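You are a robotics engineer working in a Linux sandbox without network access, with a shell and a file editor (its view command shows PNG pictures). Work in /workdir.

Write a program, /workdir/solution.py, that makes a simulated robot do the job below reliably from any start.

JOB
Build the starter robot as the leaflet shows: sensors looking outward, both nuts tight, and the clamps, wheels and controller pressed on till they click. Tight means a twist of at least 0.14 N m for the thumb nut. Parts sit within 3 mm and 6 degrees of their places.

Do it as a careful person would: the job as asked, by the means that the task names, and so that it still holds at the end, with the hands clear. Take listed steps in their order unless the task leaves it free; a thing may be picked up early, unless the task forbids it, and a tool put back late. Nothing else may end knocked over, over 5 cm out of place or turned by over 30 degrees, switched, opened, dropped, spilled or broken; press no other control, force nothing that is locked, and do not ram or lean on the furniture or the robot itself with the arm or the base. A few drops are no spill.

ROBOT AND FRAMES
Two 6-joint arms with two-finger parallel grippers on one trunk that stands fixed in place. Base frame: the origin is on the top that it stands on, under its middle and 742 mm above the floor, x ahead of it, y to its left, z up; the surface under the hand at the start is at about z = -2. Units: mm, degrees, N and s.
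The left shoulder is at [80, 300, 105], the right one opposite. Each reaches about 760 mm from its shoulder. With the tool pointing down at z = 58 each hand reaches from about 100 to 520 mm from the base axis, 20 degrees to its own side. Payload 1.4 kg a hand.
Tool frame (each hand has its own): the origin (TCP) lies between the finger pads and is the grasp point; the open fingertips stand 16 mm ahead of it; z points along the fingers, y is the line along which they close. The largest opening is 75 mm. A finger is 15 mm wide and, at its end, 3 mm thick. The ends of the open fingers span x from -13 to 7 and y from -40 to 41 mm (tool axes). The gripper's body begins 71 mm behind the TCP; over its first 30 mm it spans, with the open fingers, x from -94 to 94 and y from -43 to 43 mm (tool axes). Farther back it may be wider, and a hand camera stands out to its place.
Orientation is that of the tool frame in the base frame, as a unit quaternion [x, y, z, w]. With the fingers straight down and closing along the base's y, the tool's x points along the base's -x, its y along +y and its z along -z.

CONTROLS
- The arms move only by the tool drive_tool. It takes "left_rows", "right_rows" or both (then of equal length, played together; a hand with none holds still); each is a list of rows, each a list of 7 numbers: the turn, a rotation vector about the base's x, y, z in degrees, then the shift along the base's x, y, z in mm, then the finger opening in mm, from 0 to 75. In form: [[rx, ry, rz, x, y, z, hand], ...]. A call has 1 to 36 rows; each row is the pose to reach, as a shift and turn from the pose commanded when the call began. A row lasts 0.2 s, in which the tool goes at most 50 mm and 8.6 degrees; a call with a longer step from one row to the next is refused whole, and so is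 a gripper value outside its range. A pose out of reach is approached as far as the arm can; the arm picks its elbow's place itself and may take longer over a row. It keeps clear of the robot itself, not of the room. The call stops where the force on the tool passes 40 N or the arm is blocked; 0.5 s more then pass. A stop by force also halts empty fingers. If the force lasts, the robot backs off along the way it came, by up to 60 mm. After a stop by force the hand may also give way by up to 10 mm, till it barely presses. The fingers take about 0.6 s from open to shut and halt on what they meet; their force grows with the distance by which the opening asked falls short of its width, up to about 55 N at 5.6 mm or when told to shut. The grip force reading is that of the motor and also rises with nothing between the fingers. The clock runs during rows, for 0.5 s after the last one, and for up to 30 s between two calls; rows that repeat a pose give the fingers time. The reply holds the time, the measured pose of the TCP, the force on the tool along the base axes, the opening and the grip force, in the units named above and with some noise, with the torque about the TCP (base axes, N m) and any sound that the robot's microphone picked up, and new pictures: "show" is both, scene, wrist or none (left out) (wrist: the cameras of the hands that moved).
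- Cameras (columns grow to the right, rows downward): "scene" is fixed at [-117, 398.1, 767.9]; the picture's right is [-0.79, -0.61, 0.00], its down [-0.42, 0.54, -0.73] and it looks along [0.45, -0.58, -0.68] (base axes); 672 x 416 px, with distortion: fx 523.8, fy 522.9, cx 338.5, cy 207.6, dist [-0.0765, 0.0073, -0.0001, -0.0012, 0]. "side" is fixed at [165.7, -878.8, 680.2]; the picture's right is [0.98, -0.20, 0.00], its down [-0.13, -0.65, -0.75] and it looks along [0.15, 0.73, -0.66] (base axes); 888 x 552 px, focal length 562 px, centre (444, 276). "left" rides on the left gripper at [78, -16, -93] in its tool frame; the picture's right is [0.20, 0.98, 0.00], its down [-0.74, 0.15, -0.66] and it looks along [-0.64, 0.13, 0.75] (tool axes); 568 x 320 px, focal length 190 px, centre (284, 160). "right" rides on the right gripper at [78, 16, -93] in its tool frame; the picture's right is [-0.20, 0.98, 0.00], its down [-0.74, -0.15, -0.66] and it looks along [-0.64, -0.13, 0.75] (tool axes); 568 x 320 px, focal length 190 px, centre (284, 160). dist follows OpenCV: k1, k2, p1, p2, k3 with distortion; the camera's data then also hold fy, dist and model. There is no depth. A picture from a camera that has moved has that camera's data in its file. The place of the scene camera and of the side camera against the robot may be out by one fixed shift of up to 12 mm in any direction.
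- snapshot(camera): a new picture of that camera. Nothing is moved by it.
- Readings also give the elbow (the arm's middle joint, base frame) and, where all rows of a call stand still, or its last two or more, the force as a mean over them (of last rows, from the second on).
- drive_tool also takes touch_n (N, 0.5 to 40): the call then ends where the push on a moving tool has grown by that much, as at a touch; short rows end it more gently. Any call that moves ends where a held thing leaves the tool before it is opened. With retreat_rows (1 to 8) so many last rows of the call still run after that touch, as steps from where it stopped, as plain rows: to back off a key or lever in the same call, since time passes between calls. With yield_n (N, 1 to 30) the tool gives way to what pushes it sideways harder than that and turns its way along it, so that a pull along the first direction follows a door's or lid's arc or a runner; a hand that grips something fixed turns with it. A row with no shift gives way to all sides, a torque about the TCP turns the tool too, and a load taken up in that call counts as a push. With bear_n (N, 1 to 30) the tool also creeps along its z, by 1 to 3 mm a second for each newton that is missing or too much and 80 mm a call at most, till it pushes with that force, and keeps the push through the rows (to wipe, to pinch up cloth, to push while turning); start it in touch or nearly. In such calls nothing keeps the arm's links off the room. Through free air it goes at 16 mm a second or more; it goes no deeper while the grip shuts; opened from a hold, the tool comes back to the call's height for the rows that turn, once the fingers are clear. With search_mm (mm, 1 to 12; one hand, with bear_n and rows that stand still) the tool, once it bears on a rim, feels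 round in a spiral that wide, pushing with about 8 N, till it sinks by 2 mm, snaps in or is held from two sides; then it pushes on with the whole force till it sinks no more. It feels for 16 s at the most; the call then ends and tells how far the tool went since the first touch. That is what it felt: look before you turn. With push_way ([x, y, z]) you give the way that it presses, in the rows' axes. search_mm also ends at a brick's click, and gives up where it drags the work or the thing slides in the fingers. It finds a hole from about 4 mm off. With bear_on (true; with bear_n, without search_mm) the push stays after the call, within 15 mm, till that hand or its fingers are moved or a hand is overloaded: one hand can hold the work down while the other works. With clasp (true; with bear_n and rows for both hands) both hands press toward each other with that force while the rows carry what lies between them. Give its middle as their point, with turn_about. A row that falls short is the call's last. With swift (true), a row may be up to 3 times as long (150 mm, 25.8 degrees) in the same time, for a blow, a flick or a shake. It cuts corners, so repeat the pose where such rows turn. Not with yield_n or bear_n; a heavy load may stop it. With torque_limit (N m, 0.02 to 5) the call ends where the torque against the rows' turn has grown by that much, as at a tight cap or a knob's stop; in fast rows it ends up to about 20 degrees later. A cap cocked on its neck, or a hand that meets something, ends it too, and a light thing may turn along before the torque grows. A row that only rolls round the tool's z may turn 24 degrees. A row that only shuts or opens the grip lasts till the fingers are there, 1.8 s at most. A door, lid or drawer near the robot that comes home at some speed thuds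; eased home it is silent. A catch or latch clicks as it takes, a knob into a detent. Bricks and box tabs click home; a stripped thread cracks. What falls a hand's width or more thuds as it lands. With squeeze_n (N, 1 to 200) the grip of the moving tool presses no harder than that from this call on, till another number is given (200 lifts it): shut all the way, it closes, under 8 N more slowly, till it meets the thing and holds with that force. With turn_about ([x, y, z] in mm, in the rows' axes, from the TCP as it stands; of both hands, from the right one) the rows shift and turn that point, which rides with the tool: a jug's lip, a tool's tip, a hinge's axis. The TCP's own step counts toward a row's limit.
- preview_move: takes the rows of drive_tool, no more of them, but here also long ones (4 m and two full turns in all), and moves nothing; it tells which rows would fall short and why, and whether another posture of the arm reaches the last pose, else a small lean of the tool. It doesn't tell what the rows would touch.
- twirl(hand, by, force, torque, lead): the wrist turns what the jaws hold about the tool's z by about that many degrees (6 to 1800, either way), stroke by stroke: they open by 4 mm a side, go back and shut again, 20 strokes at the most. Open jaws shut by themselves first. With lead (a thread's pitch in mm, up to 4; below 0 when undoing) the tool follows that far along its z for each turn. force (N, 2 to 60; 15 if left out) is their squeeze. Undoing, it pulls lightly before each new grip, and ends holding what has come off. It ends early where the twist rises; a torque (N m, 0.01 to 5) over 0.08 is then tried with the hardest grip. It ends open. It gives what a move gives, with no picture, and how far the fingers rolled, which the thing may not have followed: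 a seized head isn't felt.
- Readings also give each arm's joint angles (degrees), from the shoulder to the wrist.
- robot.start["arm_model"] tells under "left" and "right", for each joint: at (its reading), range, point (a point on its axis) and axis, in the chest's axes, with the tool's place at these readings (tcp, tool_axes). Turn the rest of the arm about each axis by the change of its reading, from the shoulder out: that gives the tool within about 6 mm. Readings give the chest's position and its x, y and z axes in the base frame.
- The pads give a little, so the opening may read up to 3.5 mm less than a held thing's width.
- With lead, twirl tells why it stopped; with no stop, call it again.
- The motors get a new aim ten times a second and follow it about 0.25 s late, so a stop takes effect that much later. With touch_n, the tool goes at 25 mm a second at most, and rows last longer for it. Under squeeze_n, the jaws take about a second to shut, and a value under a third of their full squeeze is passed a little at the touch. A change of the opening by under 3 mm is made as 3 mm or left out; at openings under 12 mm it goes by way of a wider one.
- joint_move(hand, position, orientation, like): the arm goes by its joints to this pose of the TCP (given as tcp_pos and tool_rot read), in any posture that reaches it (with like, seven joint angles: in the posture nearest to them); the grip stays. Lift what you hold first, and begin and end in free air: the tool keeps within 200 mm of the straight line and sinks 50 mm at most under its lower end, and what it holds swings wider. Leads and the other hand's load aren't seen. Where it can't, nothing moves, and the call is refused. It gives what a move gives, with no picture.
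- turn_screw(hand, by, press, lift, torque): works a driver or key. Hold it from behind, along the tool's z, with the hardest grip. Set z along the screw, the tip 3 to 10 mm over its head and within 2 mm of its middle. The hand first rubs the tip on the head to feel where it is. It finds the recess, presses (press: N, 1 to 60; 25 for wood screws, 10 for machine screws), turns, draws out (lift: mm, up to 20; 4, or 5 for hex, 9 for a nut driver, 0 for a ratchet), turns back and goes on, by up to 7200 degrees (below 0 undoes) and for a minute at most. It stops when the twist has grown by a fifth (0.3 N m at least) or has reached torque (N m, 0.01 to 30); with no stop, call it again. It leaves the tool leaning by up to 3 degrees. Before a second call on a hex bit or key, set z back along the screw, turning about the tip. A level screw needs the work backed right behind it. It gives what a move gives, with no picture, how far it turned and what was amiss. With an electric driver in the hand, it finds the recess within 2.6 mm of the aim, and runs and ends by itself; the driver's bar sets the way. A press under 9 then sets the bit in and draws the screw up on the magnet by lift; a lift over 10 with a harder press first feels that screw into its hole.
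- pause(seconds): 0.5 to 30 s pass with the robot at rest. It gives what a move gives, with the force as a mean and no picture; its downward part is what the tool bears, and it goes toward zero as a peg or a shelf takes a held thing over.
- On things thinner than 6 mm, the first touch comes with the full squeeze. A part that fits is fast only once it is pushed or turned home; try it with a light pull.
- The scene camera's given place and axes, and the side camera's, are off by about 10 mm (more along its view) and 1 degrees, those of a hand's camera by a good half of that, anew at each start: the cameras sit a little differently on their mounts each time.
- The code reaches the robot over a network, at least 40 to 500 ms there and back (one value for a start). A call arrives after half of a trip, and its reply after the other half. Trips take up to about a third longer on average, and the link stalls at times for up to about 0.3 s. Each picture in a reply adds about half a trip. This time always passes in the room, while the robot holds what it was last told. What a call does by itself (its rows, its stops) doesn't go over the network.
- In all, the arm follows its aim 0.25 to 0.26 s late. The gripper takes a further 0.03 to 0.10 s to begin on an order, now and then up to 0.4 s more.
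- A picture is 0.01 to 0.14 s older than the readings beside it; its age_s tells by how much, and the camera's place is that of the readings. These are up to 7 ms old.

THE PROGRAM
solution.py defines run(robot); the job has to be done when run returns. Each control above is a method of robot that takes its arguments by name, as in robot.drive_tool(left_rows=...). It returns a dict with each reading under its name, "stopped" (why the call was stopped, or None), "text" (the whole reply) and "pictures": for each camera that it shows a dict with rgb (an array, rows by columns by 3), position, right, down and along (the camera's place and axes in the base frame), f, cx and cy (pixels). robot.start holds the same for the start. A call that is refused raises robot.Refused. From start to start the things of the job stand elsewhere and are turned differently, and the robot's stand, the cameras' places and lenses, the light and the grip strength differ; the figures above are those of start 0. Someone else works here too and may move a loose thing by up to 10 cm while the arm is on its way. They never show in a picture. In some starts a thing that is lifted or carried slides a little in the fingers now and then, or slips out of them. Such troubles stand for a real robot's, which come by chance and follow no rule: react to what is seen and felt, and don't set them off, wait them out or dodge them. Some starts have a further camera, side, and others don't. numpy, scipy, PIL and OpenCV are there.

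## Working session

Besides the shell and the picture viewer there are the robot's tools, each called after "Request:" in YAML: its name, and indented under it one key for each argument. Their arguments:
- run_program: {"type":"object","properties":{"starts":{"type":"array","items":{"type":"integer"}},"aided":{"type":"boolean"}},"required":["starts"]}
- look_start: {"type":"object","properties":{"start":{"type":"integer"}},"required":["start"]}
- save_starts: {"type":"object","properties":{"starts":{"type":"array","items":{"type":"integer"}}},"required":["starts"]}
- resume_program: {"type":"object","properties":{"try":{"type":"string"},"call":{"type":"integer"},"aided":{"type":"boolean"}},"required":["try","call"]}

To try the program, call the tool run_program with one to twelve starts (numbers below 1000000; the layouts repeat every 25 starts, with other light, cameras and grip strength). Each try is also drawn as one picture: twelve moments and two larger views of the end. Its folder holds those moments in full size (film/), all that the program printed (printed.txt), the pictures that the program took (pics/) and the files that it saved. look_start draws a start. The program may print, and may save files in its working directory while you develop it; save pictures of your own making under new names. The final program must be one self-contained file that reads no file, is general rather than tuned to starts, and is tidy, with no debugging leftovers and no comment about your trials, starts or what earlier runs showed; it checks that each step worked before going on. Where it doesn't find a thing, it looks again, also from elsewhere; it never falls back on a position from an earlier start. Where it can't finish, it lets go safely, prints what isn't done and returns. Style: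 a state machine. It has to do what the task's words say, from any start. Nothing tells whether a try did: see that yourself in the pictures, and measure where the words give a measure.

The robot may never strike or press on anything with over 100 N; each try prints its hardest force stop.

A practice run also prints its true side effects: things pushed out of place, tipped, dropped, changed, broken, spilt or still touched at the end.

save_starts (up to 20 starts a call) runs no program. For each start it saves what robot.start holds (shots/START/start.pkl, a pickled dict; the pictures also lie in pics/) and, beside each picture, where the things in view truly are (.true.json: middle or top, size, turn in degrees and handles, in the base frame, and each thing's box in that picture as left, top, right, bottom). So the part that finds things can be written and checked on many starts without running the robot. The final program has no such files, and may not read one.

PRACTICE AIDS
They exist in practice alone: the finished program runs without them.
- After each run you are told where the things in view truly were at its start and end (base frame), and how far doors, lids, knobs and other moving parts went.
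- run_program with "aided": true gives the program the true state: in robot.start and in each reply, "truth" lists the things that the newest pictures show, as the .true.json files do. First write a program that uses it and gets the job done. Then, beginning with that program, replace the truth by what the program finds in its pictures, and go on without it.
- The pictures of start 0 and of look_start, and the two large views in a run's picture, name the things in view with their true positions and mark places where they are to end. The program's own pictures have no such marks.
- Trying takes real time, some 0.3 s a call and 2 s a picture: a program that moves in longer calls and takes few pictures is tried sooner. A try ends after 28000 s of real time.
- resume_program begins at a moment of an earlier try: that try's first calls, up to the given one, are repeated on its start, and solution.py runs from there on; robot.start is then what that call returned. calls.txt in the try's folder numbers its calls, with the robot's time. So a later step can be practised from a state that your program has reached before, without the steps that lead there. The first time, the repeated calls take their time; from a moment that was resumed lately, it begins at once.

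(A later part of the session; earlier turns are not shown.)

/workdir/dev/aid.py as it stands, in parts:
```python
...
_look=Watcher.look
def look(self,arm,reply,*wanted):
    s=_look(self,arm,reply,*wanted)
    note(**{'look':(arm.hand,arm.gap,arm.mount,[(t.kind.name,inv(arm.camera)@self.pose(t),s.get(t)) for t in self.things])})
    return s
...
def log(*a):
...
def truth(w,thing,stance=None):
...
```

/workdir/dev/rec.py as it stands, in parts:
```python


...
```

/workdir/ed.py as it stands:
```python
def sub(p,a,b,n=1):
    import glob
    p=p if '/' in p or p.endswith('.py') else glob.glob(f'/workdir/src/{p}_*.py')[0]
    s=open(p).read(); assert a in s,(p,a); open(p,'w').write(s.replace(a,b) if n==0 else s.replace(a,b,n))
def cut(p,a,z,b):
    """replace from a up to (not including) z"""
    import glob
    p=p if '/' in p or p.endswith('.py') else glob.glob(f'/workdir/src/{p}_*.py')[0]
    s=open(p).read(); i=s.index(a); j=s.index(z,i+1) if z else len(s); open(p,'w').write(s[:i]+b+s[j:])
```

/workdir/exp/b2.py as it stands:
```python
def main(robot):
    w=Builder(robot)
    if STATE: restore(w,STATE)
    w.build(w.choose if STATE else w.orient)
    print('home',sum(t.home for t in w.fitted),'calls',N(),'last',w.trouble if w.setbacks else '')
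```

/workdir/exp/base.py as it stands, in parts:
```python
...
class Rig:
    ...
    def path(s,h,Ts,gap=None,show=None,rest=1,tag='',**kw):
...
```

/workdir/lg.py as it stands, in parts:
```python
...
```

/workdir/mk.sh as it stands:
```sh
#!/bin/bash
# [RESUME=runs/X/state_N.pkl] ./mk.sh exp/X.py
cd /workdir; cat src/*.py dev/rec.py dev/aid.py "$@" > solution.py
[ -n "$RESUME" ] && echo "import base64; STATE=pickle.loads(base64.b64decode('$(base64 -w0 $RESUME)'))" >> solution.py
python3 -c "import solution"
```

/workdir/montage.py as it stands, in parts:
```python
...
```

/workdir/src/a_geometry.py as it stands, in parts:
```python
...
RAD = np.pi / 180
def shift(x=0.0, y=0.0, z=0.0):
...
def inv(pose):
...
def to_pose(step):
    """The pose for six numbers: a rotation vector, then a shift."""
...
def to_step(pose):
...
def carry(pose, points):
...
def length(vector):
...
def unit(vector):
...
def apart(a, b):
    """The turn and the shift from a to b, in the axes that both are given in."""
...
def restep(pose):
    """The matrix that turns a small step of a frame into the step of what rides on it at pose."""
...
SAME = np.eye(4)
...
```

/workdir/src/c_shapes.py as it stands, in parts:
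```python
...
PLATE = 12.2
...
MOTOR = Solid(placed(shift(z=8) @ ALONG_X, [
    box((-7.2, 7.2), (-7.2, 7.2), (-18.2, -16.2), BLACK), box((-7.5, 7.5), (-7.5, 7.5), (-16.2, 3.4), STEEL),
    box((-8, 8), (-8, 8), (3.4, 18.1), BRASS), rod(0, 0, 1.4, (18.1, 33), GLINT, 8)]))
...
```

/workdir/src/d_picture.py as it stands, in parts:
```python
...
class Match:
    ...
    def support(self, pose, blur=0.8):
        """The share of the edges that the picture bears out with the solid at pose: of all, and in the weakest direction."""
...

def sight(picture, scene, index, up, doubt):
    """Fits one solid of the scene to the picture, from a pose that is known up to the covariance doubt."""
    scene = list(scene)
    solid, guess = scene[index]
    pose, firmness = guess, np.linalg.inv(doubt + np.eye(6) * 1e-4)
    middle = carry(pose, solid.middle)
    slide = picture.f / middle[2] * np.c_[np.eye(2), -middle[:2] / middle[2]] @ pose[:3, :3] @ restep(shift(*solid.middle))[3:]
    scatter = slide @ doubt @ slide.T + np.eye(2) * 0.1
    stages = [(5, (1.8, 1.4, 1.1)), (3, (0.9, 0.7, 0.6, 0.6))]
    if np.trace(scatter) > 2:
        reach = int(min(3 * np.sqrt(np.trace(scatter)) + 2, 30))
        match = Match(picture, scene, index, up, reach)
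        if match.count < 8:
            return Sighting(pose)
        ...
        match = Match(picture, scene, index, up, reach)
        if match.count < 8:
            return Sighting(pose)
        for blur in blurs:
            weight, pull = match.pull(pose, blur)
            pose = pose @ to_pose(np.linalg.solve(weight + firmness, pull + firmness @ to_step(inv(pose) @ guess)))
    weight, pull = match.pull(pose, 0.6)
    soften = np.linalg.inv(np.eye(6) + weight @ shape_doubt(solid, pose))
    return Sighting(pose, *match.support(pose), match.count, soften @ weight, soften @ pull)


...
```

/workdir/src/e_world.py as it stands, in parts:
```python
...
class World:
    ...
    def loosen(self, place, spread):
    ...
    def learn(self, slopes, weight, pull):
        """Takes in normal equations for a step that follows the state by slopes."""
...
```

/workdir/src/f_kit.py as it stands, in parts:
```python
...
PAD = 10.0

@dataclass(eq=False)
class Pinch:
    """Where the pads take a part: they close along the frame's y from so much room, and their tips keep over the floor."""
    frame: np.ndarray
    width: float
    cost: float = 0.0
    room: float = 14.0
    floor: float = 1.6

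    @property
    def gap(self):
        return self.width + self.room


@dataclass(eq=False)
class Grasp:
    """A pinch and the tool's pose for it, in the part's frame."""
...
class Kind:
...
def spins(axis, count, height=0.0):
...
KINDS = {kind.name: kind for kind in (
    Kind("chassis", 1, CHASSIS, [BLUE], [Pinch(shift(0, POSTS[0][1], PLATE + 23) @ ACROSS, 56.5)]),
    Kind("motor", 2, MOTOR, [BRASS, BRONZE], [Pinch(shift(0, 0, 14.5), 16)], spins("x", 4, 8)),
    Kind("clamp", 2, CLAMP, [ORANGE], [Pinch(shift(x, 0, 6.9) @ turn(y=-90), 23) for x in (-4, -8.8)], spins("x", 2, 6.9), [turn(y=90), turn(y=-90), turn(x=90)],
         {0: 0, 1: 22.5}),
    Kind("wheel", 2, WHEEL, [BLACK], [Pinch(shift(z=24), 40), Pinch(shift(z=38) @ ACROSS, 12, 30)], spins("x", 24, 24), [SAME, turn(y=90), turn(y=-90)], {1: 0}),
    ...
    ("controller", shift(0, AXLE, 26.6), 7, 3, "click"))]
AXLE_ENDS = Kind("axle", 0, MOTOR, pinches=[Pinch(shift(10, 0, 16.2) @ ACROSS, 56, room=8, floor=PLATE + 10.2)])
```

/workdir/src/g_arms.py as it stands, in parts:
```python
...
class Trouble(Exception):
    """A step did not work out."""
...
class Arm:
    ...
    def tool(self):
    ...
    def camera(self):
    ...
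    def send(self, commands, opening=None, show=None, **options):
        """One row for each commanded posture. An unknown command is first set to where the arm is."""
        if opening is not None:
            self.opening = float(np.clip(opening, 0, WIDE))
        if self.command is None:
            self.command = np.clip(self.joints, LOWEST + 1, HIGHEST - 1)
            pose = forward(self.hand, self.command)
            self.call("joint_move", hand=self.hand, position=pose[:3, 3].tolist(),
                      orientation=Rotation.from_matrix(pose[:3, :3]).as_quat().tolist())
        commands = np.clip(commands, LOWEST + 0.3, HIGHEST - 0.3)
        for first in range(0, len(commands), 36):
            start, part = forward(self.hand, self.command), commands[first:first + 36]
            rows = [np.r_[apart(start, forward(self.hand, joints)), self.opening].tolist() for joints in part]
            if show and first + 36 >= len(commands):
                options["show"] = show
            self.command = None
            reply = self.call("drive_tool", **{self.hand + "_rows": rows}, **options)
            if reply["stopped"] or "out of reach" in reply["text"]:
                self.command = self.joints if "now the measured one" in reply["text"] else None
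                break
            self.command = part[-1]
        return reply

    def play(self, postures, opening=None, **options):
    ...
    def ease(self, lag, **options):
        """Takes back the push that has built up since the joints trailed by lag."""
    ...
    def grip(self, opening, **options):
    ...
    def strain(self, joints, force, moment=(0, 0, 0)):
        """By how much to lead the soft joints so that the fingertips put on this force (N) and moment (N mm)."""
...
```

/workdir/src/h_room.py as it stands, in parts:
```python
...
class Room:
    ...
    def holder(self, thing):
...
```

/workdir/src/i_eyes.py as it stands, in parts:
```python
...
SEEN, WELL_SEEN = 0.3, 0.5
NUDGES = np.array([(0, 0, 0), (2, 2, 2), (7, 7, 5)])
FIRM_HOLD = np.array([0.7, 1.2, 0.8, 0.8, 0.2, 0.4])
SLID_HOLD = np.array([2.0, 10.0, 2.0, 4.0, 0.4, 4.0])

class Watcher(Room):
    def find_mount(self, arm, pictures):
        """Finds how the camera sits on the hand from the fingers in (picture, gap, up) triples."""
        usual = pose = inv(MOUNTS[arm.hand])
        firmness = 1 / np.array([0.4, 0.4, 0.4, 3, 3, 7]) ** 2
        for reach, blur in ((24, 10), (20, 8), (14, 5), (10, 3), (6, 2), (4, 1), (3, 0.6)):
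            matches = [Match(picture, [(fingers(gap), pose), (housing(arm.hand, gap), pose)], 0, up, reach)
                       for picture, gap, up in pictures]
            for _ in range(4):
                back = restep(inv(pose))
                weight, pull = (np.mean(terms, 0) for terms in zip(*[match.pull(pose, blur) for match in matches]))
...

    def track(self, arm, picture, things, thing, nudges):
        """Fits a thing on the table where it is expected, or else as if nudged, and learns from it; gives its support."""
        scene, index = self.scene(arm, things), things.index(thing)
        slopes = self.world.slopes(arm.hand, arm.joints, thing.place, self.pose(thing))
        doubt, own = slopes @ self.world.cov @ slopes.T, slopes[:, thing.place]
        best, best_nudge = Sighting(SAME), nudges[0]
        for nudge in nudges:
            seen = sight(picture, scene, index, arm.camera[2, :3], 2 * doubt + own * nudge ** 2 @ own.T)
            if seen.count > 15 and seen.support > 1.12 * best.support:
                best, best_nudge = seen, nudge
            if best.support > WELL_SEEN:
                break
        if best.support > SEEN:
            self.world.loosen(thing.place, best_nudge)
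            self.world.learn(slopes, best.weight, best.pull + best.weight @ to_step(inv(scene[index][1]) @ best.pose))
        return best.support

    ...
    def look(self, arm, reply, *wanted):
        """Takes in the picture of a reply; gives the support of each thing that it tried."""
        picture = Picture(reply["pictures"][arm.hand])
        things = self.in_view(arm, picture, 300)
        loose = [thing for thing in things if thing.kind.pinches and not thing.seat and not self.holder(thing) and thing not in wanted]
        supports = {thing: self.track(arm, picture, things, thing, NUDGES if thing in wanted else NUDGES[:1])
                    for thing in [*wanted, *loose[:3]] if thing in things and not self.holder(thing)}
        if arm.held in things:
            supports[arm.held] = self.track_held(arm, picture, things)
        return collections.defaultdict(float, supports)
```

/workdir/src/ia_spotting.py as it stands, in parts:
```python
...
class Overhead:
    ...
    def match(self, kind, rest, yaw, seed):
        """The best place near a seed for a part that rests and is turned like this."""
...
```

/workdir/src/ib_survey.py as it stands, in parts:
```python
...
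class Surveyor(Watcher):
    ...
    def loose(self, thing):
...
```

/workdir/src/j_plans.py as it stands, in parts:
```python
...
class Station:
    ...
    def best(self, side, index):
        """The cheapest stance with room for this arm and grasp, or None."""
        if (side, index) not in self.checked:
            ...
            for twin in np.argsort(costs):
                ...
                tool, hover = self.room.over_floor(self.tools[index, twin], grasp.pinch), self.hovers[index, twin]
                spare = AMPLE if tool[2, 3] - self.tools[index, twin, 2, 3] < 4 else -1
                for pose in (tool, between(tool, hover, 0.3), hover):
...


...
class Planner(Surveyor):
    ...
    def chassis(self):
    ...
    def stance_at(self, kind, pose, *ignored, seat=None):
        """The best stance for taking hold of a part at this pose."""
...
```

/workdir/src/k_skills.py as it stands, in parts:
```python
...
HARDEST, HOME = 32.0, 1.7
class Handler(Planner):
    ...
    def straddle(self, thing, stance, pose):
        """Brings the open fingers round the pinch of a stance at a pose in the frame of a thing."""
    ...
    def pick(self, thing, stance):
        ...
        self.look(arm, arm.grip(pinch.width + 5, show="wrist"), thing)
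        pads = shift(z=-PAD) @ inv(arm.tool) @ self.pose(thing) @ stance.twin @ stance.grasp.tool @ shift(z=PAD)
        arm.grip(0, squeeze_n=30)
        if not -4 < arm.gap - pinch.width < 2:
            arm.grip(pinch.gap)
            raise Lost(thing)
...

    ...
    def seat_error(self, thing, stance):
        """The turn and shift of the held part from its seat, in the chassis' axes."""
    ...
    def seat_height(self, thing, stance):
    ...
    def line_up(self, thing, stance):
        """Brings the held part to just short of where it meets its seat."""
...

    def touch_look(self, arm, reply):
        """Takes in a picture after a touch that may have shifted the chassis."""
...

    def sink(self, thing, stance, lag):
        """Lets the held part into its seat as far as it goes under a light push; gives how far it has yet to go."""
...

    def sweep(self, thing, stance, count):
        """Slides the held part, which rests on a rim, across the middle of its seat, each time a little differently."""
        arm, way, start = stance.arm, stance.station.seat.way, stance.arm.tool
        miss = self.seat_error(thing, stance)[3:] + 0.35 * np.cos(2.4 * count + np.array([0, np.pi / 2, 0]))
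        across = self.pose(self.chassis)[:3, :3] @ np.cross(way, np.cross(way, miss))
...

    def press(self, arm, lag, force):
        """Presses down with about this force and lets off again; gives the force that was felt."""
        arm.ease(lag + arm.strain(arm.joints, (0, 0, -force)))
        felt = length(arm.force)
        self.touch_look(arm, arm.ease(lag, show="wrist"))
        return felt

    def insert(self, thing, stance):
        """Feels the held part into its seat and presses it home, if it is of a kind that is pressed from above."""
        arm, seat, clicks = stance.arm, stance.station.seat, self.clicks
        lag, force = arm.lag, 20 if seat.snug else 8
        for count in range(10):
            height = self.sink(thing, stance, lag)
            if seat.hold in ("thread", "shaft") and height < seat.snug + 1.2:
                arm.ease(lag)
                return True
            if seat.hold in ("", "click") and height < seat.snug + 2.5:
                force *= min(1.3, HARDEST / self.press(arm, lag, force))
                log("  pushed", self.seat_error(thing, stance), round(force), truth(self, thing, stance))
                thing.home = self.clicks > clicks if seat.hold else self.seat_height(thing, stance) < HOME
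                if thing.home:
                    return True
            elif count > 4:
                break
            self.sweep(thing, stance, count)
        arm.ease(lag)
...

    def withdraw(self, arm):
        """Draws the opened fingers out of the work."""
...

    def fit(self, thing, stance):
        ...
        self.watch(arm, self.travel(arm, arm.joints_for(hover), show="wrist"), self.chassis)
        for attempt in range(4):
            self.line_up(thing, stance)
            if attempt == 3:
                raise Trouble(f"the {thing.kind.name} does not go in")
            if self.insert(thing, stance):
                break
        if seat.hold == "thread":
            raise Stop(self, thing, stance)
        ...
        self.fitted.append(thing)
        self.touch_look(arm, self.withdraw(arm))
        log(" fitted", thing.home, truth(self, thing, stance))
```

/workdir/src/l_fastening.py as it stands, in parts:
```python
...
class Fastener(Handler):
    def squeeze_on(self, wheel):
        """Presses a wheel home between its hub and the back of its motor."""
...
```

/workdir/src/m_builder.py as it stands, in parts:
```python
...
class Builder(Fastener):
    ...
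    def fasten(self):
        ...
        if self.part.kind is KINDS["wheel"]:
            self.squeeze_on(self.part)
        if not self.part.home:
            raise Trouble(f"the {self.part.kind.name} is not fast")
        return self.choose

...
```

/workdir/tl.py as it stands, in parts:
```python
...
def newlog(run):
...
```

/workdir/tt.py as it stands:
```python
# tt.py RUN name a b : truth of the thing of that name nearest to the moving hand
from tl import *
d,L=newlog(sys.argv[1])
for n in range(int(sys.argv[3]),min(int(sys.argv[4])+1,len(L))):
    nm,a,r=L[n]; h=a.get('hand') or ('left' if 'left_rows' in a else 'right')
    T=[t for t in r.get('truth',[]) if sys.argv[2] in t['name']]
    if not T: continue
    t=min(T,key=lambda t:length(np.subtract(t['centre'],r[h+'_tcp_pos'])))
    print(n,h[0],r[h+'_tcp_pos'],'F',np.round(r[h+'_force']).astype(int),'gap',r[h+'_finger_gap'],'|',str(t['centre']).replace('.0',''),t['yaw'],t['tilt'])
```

```bash
cd /workdir && grep -n "picked\|plan\|TROUBLE\|set\|release\|fitted" runs/026_start11/dbg.txt | head -40; python3 tt.py 026_start11 clamp 124 144
```

```text
1:39 plan motor 2 left [239.6 160.5] [311.  96.] [0, 0]
2:48  picked -0.8 [-0.1  1.1  0.9 -1.1  0.1 -0.7]
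8:62  release 4.0 0.2
9:63  fitted True T[285, 73, 16]-82/0 [ 1 -1  0]/90
10:63 plan motor 2 left [273.3 -64.5] [315.3  47.9] [-11, -11]
11:75  picked -0.8 [-0.6 -3.   1.3 -0.7  0.5  4.7]
22:100  release 4.0 -1.6
23:103  fitted True T[281, 76, 16]-82/0 [ 0 -1  0]/90
24:103 plan clamp 47 left [184.6 139.9] [260. -50.] [0, 0]
25:112  picked -1.0 [ 0.1 -0.2 -0.4 -0.2  0.1  0.7]
26:117  set 0.5
27:118  release 5.0 0.0
28:120 plan clamp 38 right [257.2 -48.5] [ 260.  -156.9] [-34, 34]
29:134  picked -1.0 [-0.4 17.8  0.  -1.2 -0.1  4.5]
30:139  set -2.9
31:140  release 10.0 0.0
32:142 plan clamp 11 right [ 261.6 -143.9] [312.5  52.6] [0, 0]
33:152  picked -1.2 [ 0.4 22.9  0.2 -7.5  0.  -0.4]
76:255 TROUBLE the clamp does not go in [('deliver', 1936), ('fit', 1832)]
77:257 plan clamp 14 right [316.4  36.3] [309.3 100.6] [-22]
122:360 TROUBLE the clamp does not go in [('deliver', 1936), ('fit', 1832)]
123:362 plan clamp 19 right [308.5  78. ] [309.3  96.2] [-22]
168:460 TROUBLE the clamp does not go in [('deliver', 1936), ('fit', 1832)]
169:462 plan clamp 19 right [310.4  79.4] [309.7  96.4] [-22]
214:579 TROUBLE the clamp does not go in [('deliver', 1936), ('fit', 1832)]
124 r [237.9, -49.3, 22.7] F [-1 -1  0] gap 37.2 | [257, -43, -2] -134.0 90
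125 r [238.5, -48.8, 26.8] F [1 1 0] gap 37.2 | [257, -43, -2] -134.0 90
126 r [242.1, -48.4, 23.7] F [-2 -1 -1] gap 37.2 | [257, -43, -2] -134.0 90
127 r [243.5, -45.7, 14.6] F [-2 -2  2] gap 37.2 | [257, -43, -2] -134.0 90
128 r [244.0, -46.0, 14.4] F [-3 -2  5] gap 37.2 | [257, -43, -2] -134.0 90
129 r [244.4, -45.9, 14.5] F [-4 -3  7] gap 37.1 | [257, -43, -2] -134.0 90
130 r [244.7, -45.8, 14.5] F [-5 -4  8] gap 37.1 | [257, -43, -2] -134.0 90
131 r [247.9, -43.3, 14.7] F [-2 -2  3] gap 28.1 | [257, -43, -2] -134.0 90
132 r [250.4, -41.8, 14.7] F [ 0 -1  2] gap 22.0 | [261, -42, -1] -130.0 91
133 r [248.5, -44.1, 22.9] F [ 1  0 -1] gap 22.0 | [259, -45, 6] 64.0 90
134 r [239.8, -55.4, 53.3] F [ 0 -1  0] gap 22.0 | [250, -56, 37] 57.0 90
135 r [262.2, -144.4, 68.5] F [-1  0  0] gap 22.0 | [262, -144, 53] -88.0 40
136 r [265.1, -144.3, 35.4] F [0 0 1] gap 22.0 | [265, -144, 19] -89.0 40
137 r [264.1, -145.8, 29.2] F [0 0 0] gap 22.0 | [264, -146, 13] -89.0 40
138 r [264.1, -147.0, 22.1] F [-1 -1  1] gap 22.0 | [264, -147, 7] -89.0 40
139 r [264.3, -147.5, 22.4] F [0 0 0] gap 22.0 | [264, -147, 7] -89.0 40
140 r [263.9, -147.9, 21.6] F [0 0 0] gap 33.0 | [265, -137, -2] 98.0 90
141 r [264.0, -149.4, 21.7] F [0 0 0] gap 33.0 | [265, -137, -2] 98.0 90
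142 r [262.7, -163.0, 62.0] F [-1  0 -1] gap 33.0 | [265, -137, -2] 98.0 90
143 r [262.2, -127.7, 70.9] F [ 0  0 -1] gap 37.0 | [265, -137, -2] 98.0 90
144 r [262.1, -130.3, 45.8] F [0 0 0] gap 37.0 | [265, -137, -2] 98.0 90
```

```bash
cd /workdir && grep -n "picked\|plan\|TROUBLE\|set\|release\|fitted" runs/026_start19/dbg.txt | head -40;  grep "picked" runs/023_start1*/dbg.txt | cut -c1-100
```

```text
1:36 plan motor 2 left [177.5  58.3] [286.   45.8] [0, 0]
2:45  picked -0.7 [-0.3  0.6 -0.3 -0.8 -0.1 -1.2]
9:56  release 3.0 0.2
10:57  fitted True T[310, 24, 17]2/0 [0 1 0]/90
11:57 plan motor 2 right [389.8 -98.7] [335.7  42.7] [-11, -11]
12:67  picked -0.7 [ 0.8 -2.9 -2.6 -4.7 -0.4  2.5]
53:160 TROUBLE the motor does not go in [('deliver', 1936), ('fit', 1832)]
54:162 plan motor 1 right [337.3  40. ] [334.9  41.7] [-11]
96:247 TROUBLE the motor does not go in [('deliver', 1936), ('fit', 1832)]
97:249 plan motor 1 right [335.9  39.2] [334.1  41.2] [-11]
139:336 TROUBLE the motor does not go in [('deliver', 1936), ('fit', 1832)]
140:338 plan motor 1 right [335.4  39. ] [333.9  41.3] [-11]
185:429 TROUBLE the motor does not go in [('deliver', 1936), ('fit', 1832)]
runs/023_start11/dbg.txt:48  picked -0.9 [-0.1  0.9  1.  -0.3  0.  -0.1]
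runs/023_start11/dbg.txt:75  picked -0.6 [-0.2  0.9  1.1 -1.   0.1 -2. ]
runs/023_start11/dbg.txt:101  picked -1.0 [-0.1 -0.4 -0.2  0.1  0.1  1.2]
runs/023_start11/dbg.txt:119  picked -0.9 [-0.1  0.4  0.3  1.7  0.1  2.2]
runs/023_start11/dbg.txt:138  picked -1.0 [-0.3 -0.2 -0.2  0.5  0.  -0.4]
runs/023_start11/dbg.txt:173  picked -1.0 [ 0.1 -0.7 -0.   0.5  0.   1.3]
runs/023_start11/dbg.txt:191  picked -1.0 [ 0.1  0.   0.1  2.9 -0.   1.6]
runs/023_start11/dbg.txt:210  picked -0.9 [ 0.3  0.4  0.1 -0.5 -0.  -0.4]
runs/023_start11/dbg.txt:238  picked -0.8 [ 0.  -1.5  0.4 -0.2  0.2  0.4]
runs/023_start11/dbg.txt:291  picked -0.9 [ 0.  -0.7  0.3  0.8 -0.1  0.3]
runs/023_start11/dbg.txt:308  picked -0.8 [ 0.  -0.6 -0.   0.  -0.1 -0.5]
runs/023_start11/dbg.txt:379  picked -0.8 [ 0.  -0.1  0.1 -0.7 -0.1 -0.6]
runs/023_start11/dbg.txt:410  picked -0.8 [-0.1 -0.3  0.4  0.8  0.1 -0.2]
runs/023_start19/dbg.txt:27  picked -0.7 [-0.4  0.6 -0.4 -0.5 -0.1 -0.7]
runs/023_start19/dbg.txt:53  picked -0.7 [-0.2 -2.2 -2.3 -2.7 -0.6  2.8]
runs/023_start19/dbg.txt:136  picked -1.0 [-0.2 -0.6 -0.1  1.2  0.   0.8]
runs/023_start19/dbg.txt:153  picked -1.2 [-0.8  2.  -0.7 -0.7  0.1  5.2]
runs/023_start19/dbg.txt:173  picked -1.0 [-0.4  0.2 -0.1  0.3  0.  -0.1]
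runs/023_start19/dbg.txt:195  picked -1.2 [-0.2 -0.2  0.4 -0.   0.2  1.6]
runs/023_start19/dbg.txt:216  picked -1.0 [ 0.1  0.4 -0.1  1.9 -0.1  2.2]
runs/023_start19/dbg.txt:236  picked -1.0 [ 0.7  0.5 -0.2  0.1 -0.1  0.5]
runs/023_start19/dbg.txt:265  picked -0.8 [ 0.1 -1.4 -0.7 -1.7 -0.5  1. ]
runs/023_start19/dbg.txt:300  picked -0.8 [-0.  -1.8 -0.3 -0.4 -0.3  0.3]
runs/023_start19/dbg.txt:338  picked -0.9 [-0.5 -0.5  0.3  0.4 -0.  -0.2]
```

```bash
cd /workdir && cat > t_slide.py <<'EOF'
from tl import *
np.set_printoptions(precision=1)
tot=0
for run in sorted(os.listdir('runs')):
    if int(run[:3])<15: continue
    try: d,L=newlog(run)
    except Exception: continue
    last={}
    for n,(nm,a,r) in enumerate(L):
        lk=r.get('notes',{}).get('look') if isinstance(r,dict) else None
        if not lk: continue
        h,gap,M,ths=lk
        c=[(length(carry(M@P,KINDS[k].solid.middle)-(0,0,12)),k,P,s) for k,P,s in ths if k in KINDS and s is not None and KINDS[k].pinches and any(-2<gap-p.width<0 for p in KINDS[k].pinches)]
        if not c or min(c,key=lambda e:e[0])[0]>20: last.pop(h,None); continue
        _,k,P,s=min(c,key=lambda e:e[0]); m=carry(P,KINDS[k].solid.middle); px=m[:2]/m[2]*190
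        if h in last and last[h][0]==k:
            if length(px-last[h][1])>1.2: print(run,last[h][3],n,k,px-last[h][1],round(s,2),carry(M@P,KINDS[k].solid.middle)-last[h][2])
        else: tot+=1
        last[h]=(k,px,carry(M@P,KINDS[k].solid.middle),n)
print(tot)
EOF
python3 t_slide.py | tail -40; grep -il "slid\|slip" runs/*/*.txt | head
```

```text
023_start11 341 342 wheel [1.1 5.6] 0.71 [-4.2 -0.  -1.3]
023_start6 64 66 motor [-0.1  1.8] 0.53 [ 0.2  0.  -2.5]
026_start6 162 164 motor [0.  1.3] 0.43 [-0.7 -0.1 -0.6]
59
```

```bash
cd /workdir && python3 dp.py 026_start11 clamp 120 137; python3 lg.py 026_start11 121 133 | cut -c1-150; python3 v.py 026_start11 123 126 131 134 -s 2.5 -b 194,60,374,200
```

```text
120 l tool [-5.3  0.  52. ] sup 0.61 0.56 tcp over table 58.9 read-that -8.8 err [ 0.5 -0.3  0.4]
122 r tool [-5.4  6.2 69.3] sup 0.61 0.49 tcp over table 61.0 read-that -3.6 err [ 0.6 -0.3  0.4]
123 r tool [-5.2 -0.  41.9] sup 0.58 0.49 tcp over table 38.6 read-that -3.7 err [ 0.6 -0.2  0.4]
126 r tool [-4.5 -0.6 28.1] sup 0.52 0.47 tcp over table 27.6 read-that -3.9 err [1.5 0.2 0.4]
131 r tool [-3.2  0.4 16.4] sup 0.57 0.53 tcp over table 18.8 read-that -4.1 err [1.2 0.1 0.4]
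134 r tool [-3.6 -0.  20.9] sup 0.76 0.5 tcp over table 57.1 read-that -3.8 err [-1.5  2.3 -3.9]
135 r tool [-3.6 -0.1 21. ] sup 0.72 None tcp over table 75.7 read-that -7.2 err [-0.  -2.2 -7. ]
136 r tool [-3.4 -0.1 21. ] sup 0.58 None tcp over table 42.4 read-that -7.0 err [-0.1 -2.2 -6.3]
[ 80.3  12.9 -97.7]
121 l 14 [-68.9 341.4  56.3  28. ]   [192.8, 299.8, 109.4] [0.4, 0.4, 0.8] 28.0 
122 r 18 [ 78.5 384.7 -49.4  37. ]  P [228.2, -69.8, 57.4] [0.6, -1.1, 0.2] 37.2 
123 r 4 [  6.4  15.8 -23.2  37. ]  P [234.6, -54.2, 34.9] [0.6, -1.1, -0.2] 37.2 
124 r 4 [ 3.8  4.1 -9.  37. ]   [237.9, -49.3, 22.7] [-0.6, -1.4, 0.0] 37.2 
125 r 2 [ 0.5 -0.8  3.3 37. ]   [238.5, -48.8, 26.8] [1.1, 1.3, -0.2] 37.2 
126 r 3 [ 1.8  0.8 -5.  37. ]  P [242.1, -48.4, 23.7] [-2.1, -0.6, -1.3] 37.2 
127 r 4 [ 3.8  3.4 -9.6 37. ]   [243.5, -45.7, 14.6] [-1.8, -2.5, 2.2] 37.2 
128 r 1 [ 2.4  0.8 -0.6 37. ]   [244.0, -46.0, 14.4] [-3.2, -2.5, 4.9] 37.2 
129 r 1 [ 1.9  1.1 -0.4 37. ]   [244.4, -45.9, 14.5] [-4.3, -3.4, 7.3] 37.1 
130 r 1 [ 1.5  1.1  0.1 37. ]   [244.7, -45.8, 14.5] [-5.2, -3.7, 7.6] 37.1 
131 r 1 [ 0.  0.  0. 28.]  P [247.9, -43.3, 14.7] [-2.1, -1.5, 3.4] 28.1 
132 r 1 [0. 0. 0. 0.] {'squeeze_n': 30}  [250.4, -41.8, 14.7] [-0.2, -1.1, 1.5] 22.0 
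133 r 3 [-1.1 -1.5 14.7  0. ]   [248.5, -44.1, 22.9] [0.6, 0.2, -1.0] 22.0 
```

View /tmp/m.png

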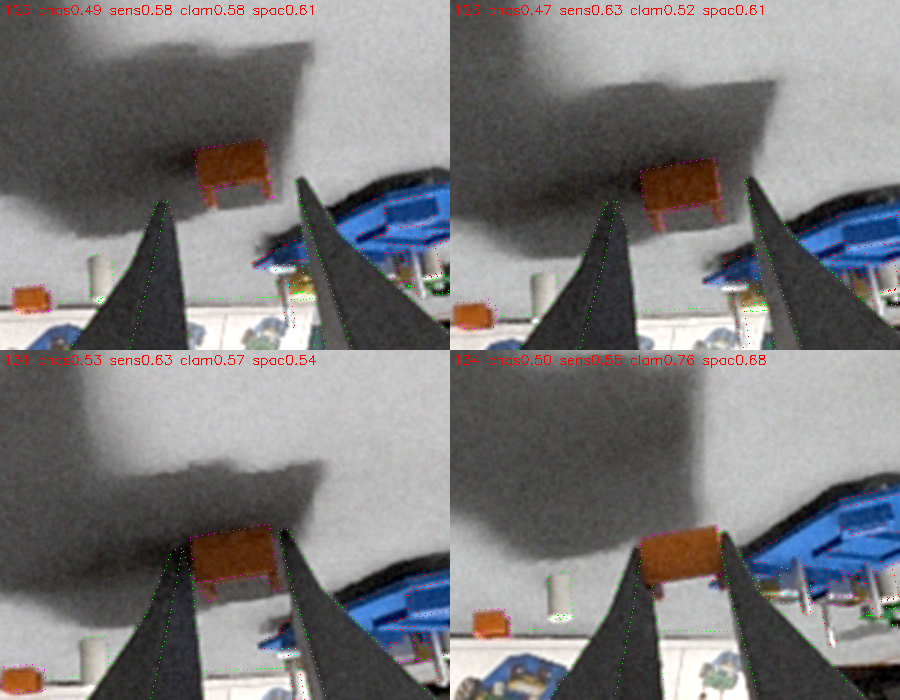

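```bash
cd /workdir && cat > /tmp/e.py <<'EOF'
import sys; sys.path.insert(0,'/workdir')
from ed import *
cut('d','@dataclass\nclass Sighting','def sight','''@dataclass
class Sighting:
    """A solid's pose in a camera, the share of its edges that was seen, and normal equations for a step from the guess."""
    pose: np.ndarray
    support: float = 0.0
    weakest: float = 0.0
    count: int = 0
    weight: np.ndarray = None
    pull: np.ndarray = None

    def step(self, doubt):
        """The likeliest step from a guess with this covariance."""
        return doubt @ np.linalg.solve(np.eye(6) + self.weight @ doubt, self.pull)


''')
sub('d','''    pose, firmness = guess, np.linalg.inv(doubt + np.eye(6) * 1e-4)
''','''    doubt = doubt + shape_doubt(solid, guess)
    pose, firmness = guess, np.linalg.inv(doubt)
''')
cut('d','    return Sighting(pose, *match.support(pose)',None,'''    return Sighting(pose, *match.support(pose), match.count, soften @ weight, soften @ (pull + weight @ to_step(inv(guess) @ pose)))


def shape_doubt(solid, pose):
    """The covariance that slightly wrong edges leave in a fitted pose, most of all in its depth and slant."""
    ray, share = solid.middle - inv(pose)[:3, 3], 0.6 / np.median(solid.high - solid.low)
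    along, about, doubt = np.outer(unit(ray), unit(ray)), restep(shift(*-solid.middle)), np.zeros((6, 6))
    doubt[:3, :3] = (share ** 2 * (np.eye(3) - along) + (0.2 / solid.radius) ** 2 * along) / RAD ** 2
    doubt[3:, 3:] = 0.1 ** 2 * np.eye(3) + share ** 2 * np.outer(ray, ray)
    return about @ doubt @ about.T


''')
cut('i','FIRM_HOLD','\n\nclass Watcher','''SLIPS = np.array([(0.7, 1.5, 0.8, 0.4, 0.2, 0.4, 1), (0.7, 1.5, 0.8, 2, 0.2, 2, 5), (2, 10, 2, 3, 0.4, 3, 5)])
''')
cut('i','    def track(self','    def look','''    def sighting(self, arm, picture, things, thing, doubts):
        """Fits a thing under ever wider doubts till it is well seen; gives the best fit and the index of its doubt."""
        scene, best = self.scene(arm, things), (Sighting(SAME), 0)
        for index, doubt in enumerate(doubts):
            seen = sight(picture, scene, things.index(thing), arm.camera[2, :3], doubt)
            if seen.count > 15 and seen.support > 1.15 * best[0].support:
                best = seen, index
            if best[0].support > WELL_SEEN:
                break
        return best

    def track(self, arm, picture, things, thing, nudges):
        """Fits a thing on the table where it is expected, or else as if nudged, and learns from it; gives its support."""
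        slopes = self.world.slopes(arm.hand, arm.joints, thing.place, self.pose(thing))
        doubt, own = slopes @ self.world.cov @ slopes.T, slopes[:, thing.place]
        seen, index = self.sighting(arm, picture, things, thing, [2 * doubt + own * nudge ** 2 @ own.T for nudge in nudges])
        if seen.support > SEEN:
            self.world.loosen(thing.place, nudges[index])
            self.world.learn(slopes, seen.weight, seen.pull)
        return seen.support

    def track_held(self, arm, picture, things):
        """Fits the thing in the fingers, which may have slid, most of all up or down; gives its support."""
        thing, up = arm.held, np.r_[0, 0, 0, arm.tool[2, :3] * (1, 0, 1)]
        thing.offset = arm.first_hold
        ways = restep(shift(z=-PAD) @ thing.offset) @ np.c_[np.eye(6), up]
        doubts = [ways * spread ** 2 @ ways.T for spread in SLIPS]
        seen, index = self.sighting(arm, picture, things, thing, doubts)
        if seen.support > SEEN:
            thing.offset = thing.offset @ to_pose(seen.step(doubts[index]))
            arm.first_hold = thing.offset if index else arm.first_hold
        return seen.support

    def track_fitted(self, arm, picture, things, thing):
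        """Fits a part in its seat, out of which it may stand; gives its support."""
        way = np.r_[0, 0, 0, thing.seat.way @ thing.offset[:3, :3]]
        doubt = np.diag([1, 1, 1, 0.1, 0.1, 0.1]) + 3 ** 2 * np.outer(way, way)
        seen, _ = self.sighting(arm, picture, things, thing, [doubt])
        if seen.support > SEEN:
            thing.offset = thing.offset @ to_pose(way * (way @ seen.step(doubt)))
        return seen.support

''')
cut('i','        supports = {thing: self.track(','        if arm.held in things','''        supports = {thing: self.track_fitted(arm, picture, things, thing) if thing.seat else
                    self.track(arm, picture, things, thing, NUDGES if thing in wanted else NUDGES[:1])
                    for thing in [*wanted, *loose[:3]] if thing in things and not self.holder(thing)}
''')
sub('h','''< 12:
                return reply''','''< 12:
                arm.free_lag = arm.lag
                return reply''')
sub('f','floor: float = 1.6','floor: float = 2.6')
sub('j','self.tools[index, twin, 2, 3] < 4 else','self.tools[index, twin, 2, 3] < 5 else')
sub('k','''        pads = shift(z=-PAD) @ inv(arm.tool) @ self.pose(thing) @ stance.twin @ stance.grasp.tool @ shift(z=PAD)
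        arm.grip(0, squeeze_n=30)
''','''        arm.grip(0, squeeze_n=30)
        pads = shift(z=-PAD) @ inv(arm.tool) @ self.pose(thing) @ stance.twin @ stance.grasp.tool @ shift(z=PAD)
''')
EOF
python3 /tmp/e.py; cat t_det.py | head -40; ls t_*.py
```

```text
from tl import *
import time
NAMES={'robot chassis':'chassis','motor clamp':'clamp','wall sensor':'sensor','drive wheel':'wheel','spacer':'spacer','thumb nut':'nut','yellow battery':'battery','deck board':'deck','square motor':'motor'}
class Fake:
    def __init__(s,r): s.start=r
out=[]
for run in sys.argv[1:]:
    d,L=newlog(run); w=Watcher(Fake(L[0][2])); leaf=[e[2]['notes']['leaf'] for e in L if 'leaf' in e[2].get('notes',{})][0]
    for arm in w.arms: w.find_mount(arm,[(Picture(getpic(d,L,0,arm.hand)),arm.gap,arm.camera[2,:3])])
    def area(P):
        x,y=np.moveaxis(carry(inv(leaf),P),-1,0)[:2]; return (abs(x)<640)&(y>-480)&(y<160)
    for n,(nm,a,r) in enumerate(L):
        w.take_in(r)
        for arm in w.arms:
            if arm.hand not in r['pictures']: continue
            t=time.time(); pic=Picture(getpic(d,L,n,arm.hand)); V=inv(arm.camera)
            o=Overhead(pic,arm.camera,w.world.table,[(LEAFLET,V@leaf),(FIXTURES,V)]+w.scene(arm,[]),area); t1=time.time()-t
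            for k in KINDS.values():
                if not k.colours: continue
                for f in o.finds(k,k.rests[:1]):
                    m=carry(arm.camera,f.middle)
                    T=[(length(m[:2]-t_['centre'][:2]),t_) for t_ in r['truth'] if NAMES[t_['name']]==k.name]
                    e,t_=min(T,key=lambda v:v[0]) if T else (999,None)
                    out.append(dict(run=run,n=n,h=arm.hand,k=k.name,m=m,fit=f.fit,sup=f.support,e=e,dy=wrap(yaw_of(arm.camera@f.pose)-t_['yaw']) if t_ else 0,dist=length(m-arm.camera[:3,3]),P=f.pose,hue=f.hue,shown=f.shown,lead=f.lead,score=f.score))
            print(run,n,round(t1,2),round(time.time()-t,1),end='; ',flush=True)
pickle.dump(out,open(f'/tmp/det_{sys.argv[1]}.pkl','wb'))
t_a.py
t_arm.py
t_c1.py
t_chas.py
t_det.py
t_det2.py
t_det3.py
t_ekf.py
t_ekf2.py
t_ekf3.py
t_fing.py
t_geo.py
t_leaf.py
t_map.py
t_plan.py
t_slide.py
t_sv.py
t_v.py
t_v2.py
```

```bash
cd /workdir && cat > /tmp/e.py <<'EOF'
import sys; sys.path.insert(0,'/workdir')
from ed import *
sub('d','''    doubt = doubt + shape_doubt(solid, guess)
    pose, firmness = guess, np.linalg.inv(doubt)
''','''    pose, firmness = guess, np.linalg.inv(doubt + np.eye(6) * 1e-4)
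''')
sub('i','''        scene, best = self.scene(arm, things), (Sighting(SAME), 0)
        for index, doubt in enumerate(doubts):
            seen = sight(picture, scene, things.index(thing), arm.camera[2, :3], doubt)
''','''        scene, which, best = self.scene(arm, things), things.index(thing), (Sighting(SAME), 0)
        for index, doubt in enumerate(doubts):
            seen = sight(picture, scene, which, arm.camera[2, :3], doubt + shape_doubt(*scene[which]))
''')
cut('k','    def touch_look','    def sink','''    def touch_look(self, arm, reply, *fitted):
        """Takes in a picture after a touch that may have shifted the chassis."""
        self.world.loosen(self.chassis.place, 1.5)
        return self.look(arm, reply, self.chassis, *fitted)

''')
sub('k','+ 0.35 * np.cos(2.4 * count','+ (0.2 + 0.12 * count) * np.cos(2.4 * count')
cut('k','    def press(self','    def withdraw','''    def press(self, arm, lag, force):
        """Presses down with about this force and lets off again; gives the force to try next."""
        arm.ease(lag + arm.strain(arm.joints, (0, 0, -force)))
        felt = length(arm.force)
        self.touch_look(arm, arm.ease(lag, show="wrist"))
        return min(force * min(1.3, HARDEST / felt), 1.4 * HARDEST)

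    def insert(self, thing, stance, attempt):
        """Feels the held part into its seat and presses it, if it is pressed from above; gives whether it is in."""
        arm, seat, clicks = stance.arm, stance.station.seat, self.clicks
        lag, force, presses = arm.lag, 20 if seat.snug else 8, 0
        for count in range(9):
            height = self.sink(thing, stance, lag)
            if seat.hold in ("", "click") and height < seat.snug + 2.5:
                force, presses = self.press(arm, lag, force), presses + 1
                log("  pushed", self.seat_error(thing, stance), round(force), truth(self, thing, stance))
                height = self.seat_height(thing, stance)
                thing.home = self.clicks > clicks if seat.hold else height < HOME
            if thing.home or presses > 3 or count > 4 + presses or (seat.hold in ("thread", "shaft") and height < seat.snug + 1.2):
                break
            self.sweep(thing, stance, count + 2 * attempt)
        arm.ease(lag)
        return thing.home or height < seat.snug + 1.5

''')
cut('k','        for attempt in range(4):','        if seat.hold == "thread"','''        for attempt in range(4):
            self.line_up(thing, stance)
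            if attempt == 3:
                raise Trouble(f"the {thing.kind.name} does not go in")
            if self.insert(thing, stance, attempt):
                break
''')
cut('k','        self.touch_look(arm, self.withdraw(arm))\n        log(" fitted"',None,'''        self.inspect(arm, thing)

    def inspect(self, arm, thing):
        """Draws the hand off a fitted part and sees whether that is in its seat, and how deep."""
        supports = self.touch_look(arm, self.withdraw(arm), thing)
        height = apart(thing.seat.pose, thing.offset)[3:] @ thing.seat.way
        if not thing.seat.hold and supports[thing] > SEEN:
            thing.home = height < HOME
        if thing.home:
            thing.offset = thing.seat.pose
        log(" fitted", thing.kind.name, thing.home, round(height, 1), round(supports[thing], 2), truth(self, thing))


''')
sub('l','''        self.touch_look(arm, self.withdraw(arm))
''','''        self.inspect(arm, wheel)

    def press_on(self, thing):
        """Presses a part home from above with the shut fingertips."""
        top = shift(*carry(thing.offset, thing.kind.solid.middle)[:2], carry(thing.offset, thing.kind.solid.corners)[:, 2].max())
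        stance, clicks, force = self.stance_at(FINGERTIPS, self.pose(self.chassis) @ top), self.clicks, 26 if thing.seat.snug else 10
        arm = stance.arm
        self.straddle(self.chassis, stance, top)
        lag = arm.lag
        for _ in range(3):
            force = self.press(arm, lag, force)
            if self.clicks > clicks:
                thing.home = True
                break
        self.inspect(arm, thing)
''')
sub('f','''floor=PLATE + 10.2)])
''','''floor=PLATE + 10.2)])
FINGERTIPS = Kind("top of a part", 0, MOTOR, pinches=[Pinch(shift(z=9), 0, room=0)], twins=spins("z", 12))
''')
sub('m','''            self.squeeze_on(self.part)
''','''            self.squeeze_on(self.part)
        else:
            self.press_on(self.part)
''')
EOF
python3 /tmp/e.py; ./mk.sh exp/b2.py
```

```text
(no output)
```

Request:
run_program:
  starts: [11,6,19]
  aided: true

```text
start 11: the program ran to its end; ended at 830 s after 244 calls; force stops 0; side effects: none; picture: runs/027_start11/film.png
truly, at the start (base frame, mm): robot chassis middle [286.0, 73.0, 16.0], turned -83.0 degrees; square motor middle [237.0, 164.0, -1.0], turned 104.0 degrees; square motor middle [274.0, -61.0, -1.0], turned 83.0 degrees; spacer middle [300.0, 151.0, 3.0], turned -128.0 degrees; spacer middle [162.0, -224.0, 3.0], turned -113.0 degrees; spacer middle [146.0, 41.0, 3.0], turned 160.0 degrees; spacer middle [383.0, -38.0, 3.0], turned 116.0 degrees; deck board middle [344.0, 268.0, 8.0], turned -95.0 degrees; yellow battery middle [404.0, 141.0, -1.0], turned -109.0 degrees; wall sensor middle [175.0, -146.0, 5.0], turned -10.0 degrees; wall sensor middle [182.0, -2.0, 5.0], turned 16.0 degrees; wall sensor middle [362.0, -333.0, 5.0], turned -63.0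 degrees; motor clamp middle [464.0, -50.0, -2.0], turned -62.0 degrees; drive wheel middle [251.0, 298.0, 15.0], turned -77.0 degrees; thumb nut middle [479.0, -217.0, -1.0], turned -42.0 degrees; motor clamp middle [182.0, 142.0, -2.0], turned -122.0 degrees
truly, at the end (base frame, mm): robot chassis middle [300.0, 90.0, 16.0], turned -81.0 degrees; square motor middle [322.0, 126.0, 11.0], turned -172.0 degrees; square motor middle [332.0, 64.0, 11.0], turned 8.0 degrees; spacer middle [300.0, 151.0, 3.0], turned -128.0 degrees; spacer middle [162.0, -224.0, 3.0], turned -113.0 degrees; spacer middle [146.0, 41.0, 3.0], turned 160.0 degrees; spacer middle [383.0, -38.0, 3.0], turned 116.0 degrees; deck board middle [352.0, 257.0, 6.0], turned -96.0 degrees; yellow battery middle [404.0, 141.0, -1.0], turned -109.0 degrees; wall sensor middle [175.0, -146.0, 5.0], turned -10.0 degrees; wall sensor middle [182.0, -2.0, 5.0], turned 16.0 degrees; wall sensor middle [362.0, -333.0, 5.0], turned -63.0 degrees; motor clamp middle [324.0, 118.0, 13.0], turned 99.0 degrees; drive wheel middle [251.0, 298.0, 15.0], turned -77.0 degrees; thumb nut middle [479.0, -217.0, -1.0], turned -42.0 degrees; motor clamp middle [333.0, 214.0, 3.0], turned -125.0 degrees
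home 3 calls 244 last no clamp can be brought to its place

start 6: the program ran to its end; ended at 683 s after 360 calls; force stops 0; side effects: sr chassis is still touched; sr motor is still touched; picture: runs/027_start6/film.png
truly, at the start (base frame, mm): robot chassis middle [356.0, -81.0, 23.0], turned -176.0 degrees; square motor middle [185.0, 126.0, 7.0], turned 89.0 degrees; square motor middle [247.0, -67.0, 7.0], turned 85.0 degrees; spacer middle [246.0, 118.0, 11.0], turned 92.0 degrees; spacer middle [199.0, 45.0, 11.0], turned 84.0 degrees; spacer middle [174.0, -144.0, 11.0], turned -146.0 degrees; spacer middle [288.0, -196.0, 11.0], turned -117.0 degrees; deck board middle [380.0, 259.0, 16.0], turned -69.0 degrees; yellow battery middle [389.0, 391.0, 6.0], turned 124.0 degrees; wall sensor middle [284.0, -347.0, 13.0], turned -100.0 degrees; wall sensor middle [457.0, -126.0, 13.0], turned -122.0 degrees; wall sensor middle [438.0, -255.0, 13.0], turned -1.0 degrees; motor clamp middle [231.0, 165.0, 6.0], turned 33.0 degrees; drive wheel middle [144.0, 217.0, 22.0], turned -123.0 degrees; thumb nut middle [301.0, 73.0, 6.0], turned 111.0 degrees; motor clamp middle [421.0, 17.0, 6.0], turned 18.0 degrees
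truly, at the end (base frame, mm): robot chassis middle [433.0, -63.0, 47.0], turned -152.0 degrees; square motor middle [185.0, 126.0, 7.0], turned 89.0 degrees; square motor middle [419.0, -102.0, 53.0], turned -43.0 degrees; spacer middle [246.0, 118.0, 11.0], turned 92.0 degrees; spacer middle [199.0, 45.0, 11.0], turned 84.0 degrees; spacer middle [174.0, -144.0, 11.0], turned -146.0 degrees; spacer middle [288.0, -196.0, 11.0], turned -117.0 degrees; deck board middle [380.0, 259.0, 16.0], turned -69.0 degrees; yellow battery middle [389.0, 391.0, 6.0], turned 124.0 degrees; wall sensor middle [284.0, -347.0, 13.0], turned -100.0 degrees; wall sensor middle [483.0, -143.0, 5.0], turned -122.0 degrees; wall sensor middle [438.0, -255.0, 13.0], turned -1.0 degrees; motor clamp middle [231.0, 165.0, 6.0], turned 33.0 degrees; drive wheel middle [144.0, 217.0, 22.0], turned -123.0 degrees; thumb nut middle [301.0, 73.0, 6.0], turned 111.0 degrees; motor clamp middle [421.0, 17.0, 6.0], turned 18.0 degrees
home 0 calls 360 last the chassis is not where it was

start 19: the program ran to its end; ended at 555 s after 234 calls; force stops 0; side effects: sr chassis is still touched; picture: runs/027_start19/film.png
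truly, at the start (base frame, mm): robot chassis middle [309.0, 26.0, 17.0], turned 1.0 degrees; square motor middle [175.0, 63.0, 1.0], turned 77.0 degrees; square motor middle [391.0, -88.0, 1.0], turned 118.0 degrees; spacer middle [398.0, 91.0, 5.0], turned 81.0 degrees; spacer middle [471.0, -2.0, 5.0], turned 92.0 degrees; spacer middle [385.0, 289.0, 5.0], turned -94.0 degrees; spacer middle [237.0, 131.0, 5.0], turned 45.0 degrees; deck board middle [475.0, 257.0, 10.0], turned -101.0 degrees; yellow battery middle [335.0, 340.0, 0.0], turned -101.0 degrees; wall sensor middle [443.0, -148.0, 7.0], turned -36.0 degrees; wall sensor middle [509.0, -208.0, 7.0], turned 47.0 degrees; wall sensor middle [288.0, -267.0, 7.0], turned -152.0 degrees; motor clamp middle [386.0, 199.0, 0.0], turned -54.0 degrees; drive wheel middle [313.0, 220.0, 16.0], turned -73.0 degrees; thumb nut middle [405.0, 22.0, 0.0], turned 34.0 degrees; motor clamp middle [484.0, 155.0, 0.0], turned 35.0 degrees
truly, at the end (base frame, mm): robot chassis middle [215.0, -197.0, 51.0], turned 64.0 degrees; square motor middle [176.0, -213.0, 48.0], turned -58.0 degrees; square motor middle [203.0, -156.0, 56.0], turned 122.0 degrees; spacer middle [398.0, 91.0, 5.0], turned 81.0 degrees; spacer middle [471.0, -2.0, 5.0], turned 92.0 degrees; spacer middle [385.0, 289.0, 5.0], turned -94.0 degrees; spacer middle [237.0, 131.0, 5.0], turned 45.0 degrees; deck board middle [475.0, 257.0, 10.0], turned -101.0 degrees; yellow battery middle [335.0, 340.0, 0.0], turned -101.0 degrees; wall sensor middle [443.0, -148.0, 7.0], turned -36.0 degrees; wall sensor middle [509.0, -208.0, 7.0], turned 47.0 degrees; wall sensor middle [288.0, -267.0, 7.0], turned -152.0 degrees; motor clamp middle [180.0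, -206.0, 50.0], turned -116.0 degrees; drive wheel middle [313.0, 220.0, 16.0], turned -73.0 degrees; thumb nut middle [405.0, 22.0, 0.0], turned 34.0 degrees; motor clamp middle [200.0, -163.0, 56.0], turned -115.0 degrees
home 4 calls 234 last the wheel is not where it was
```

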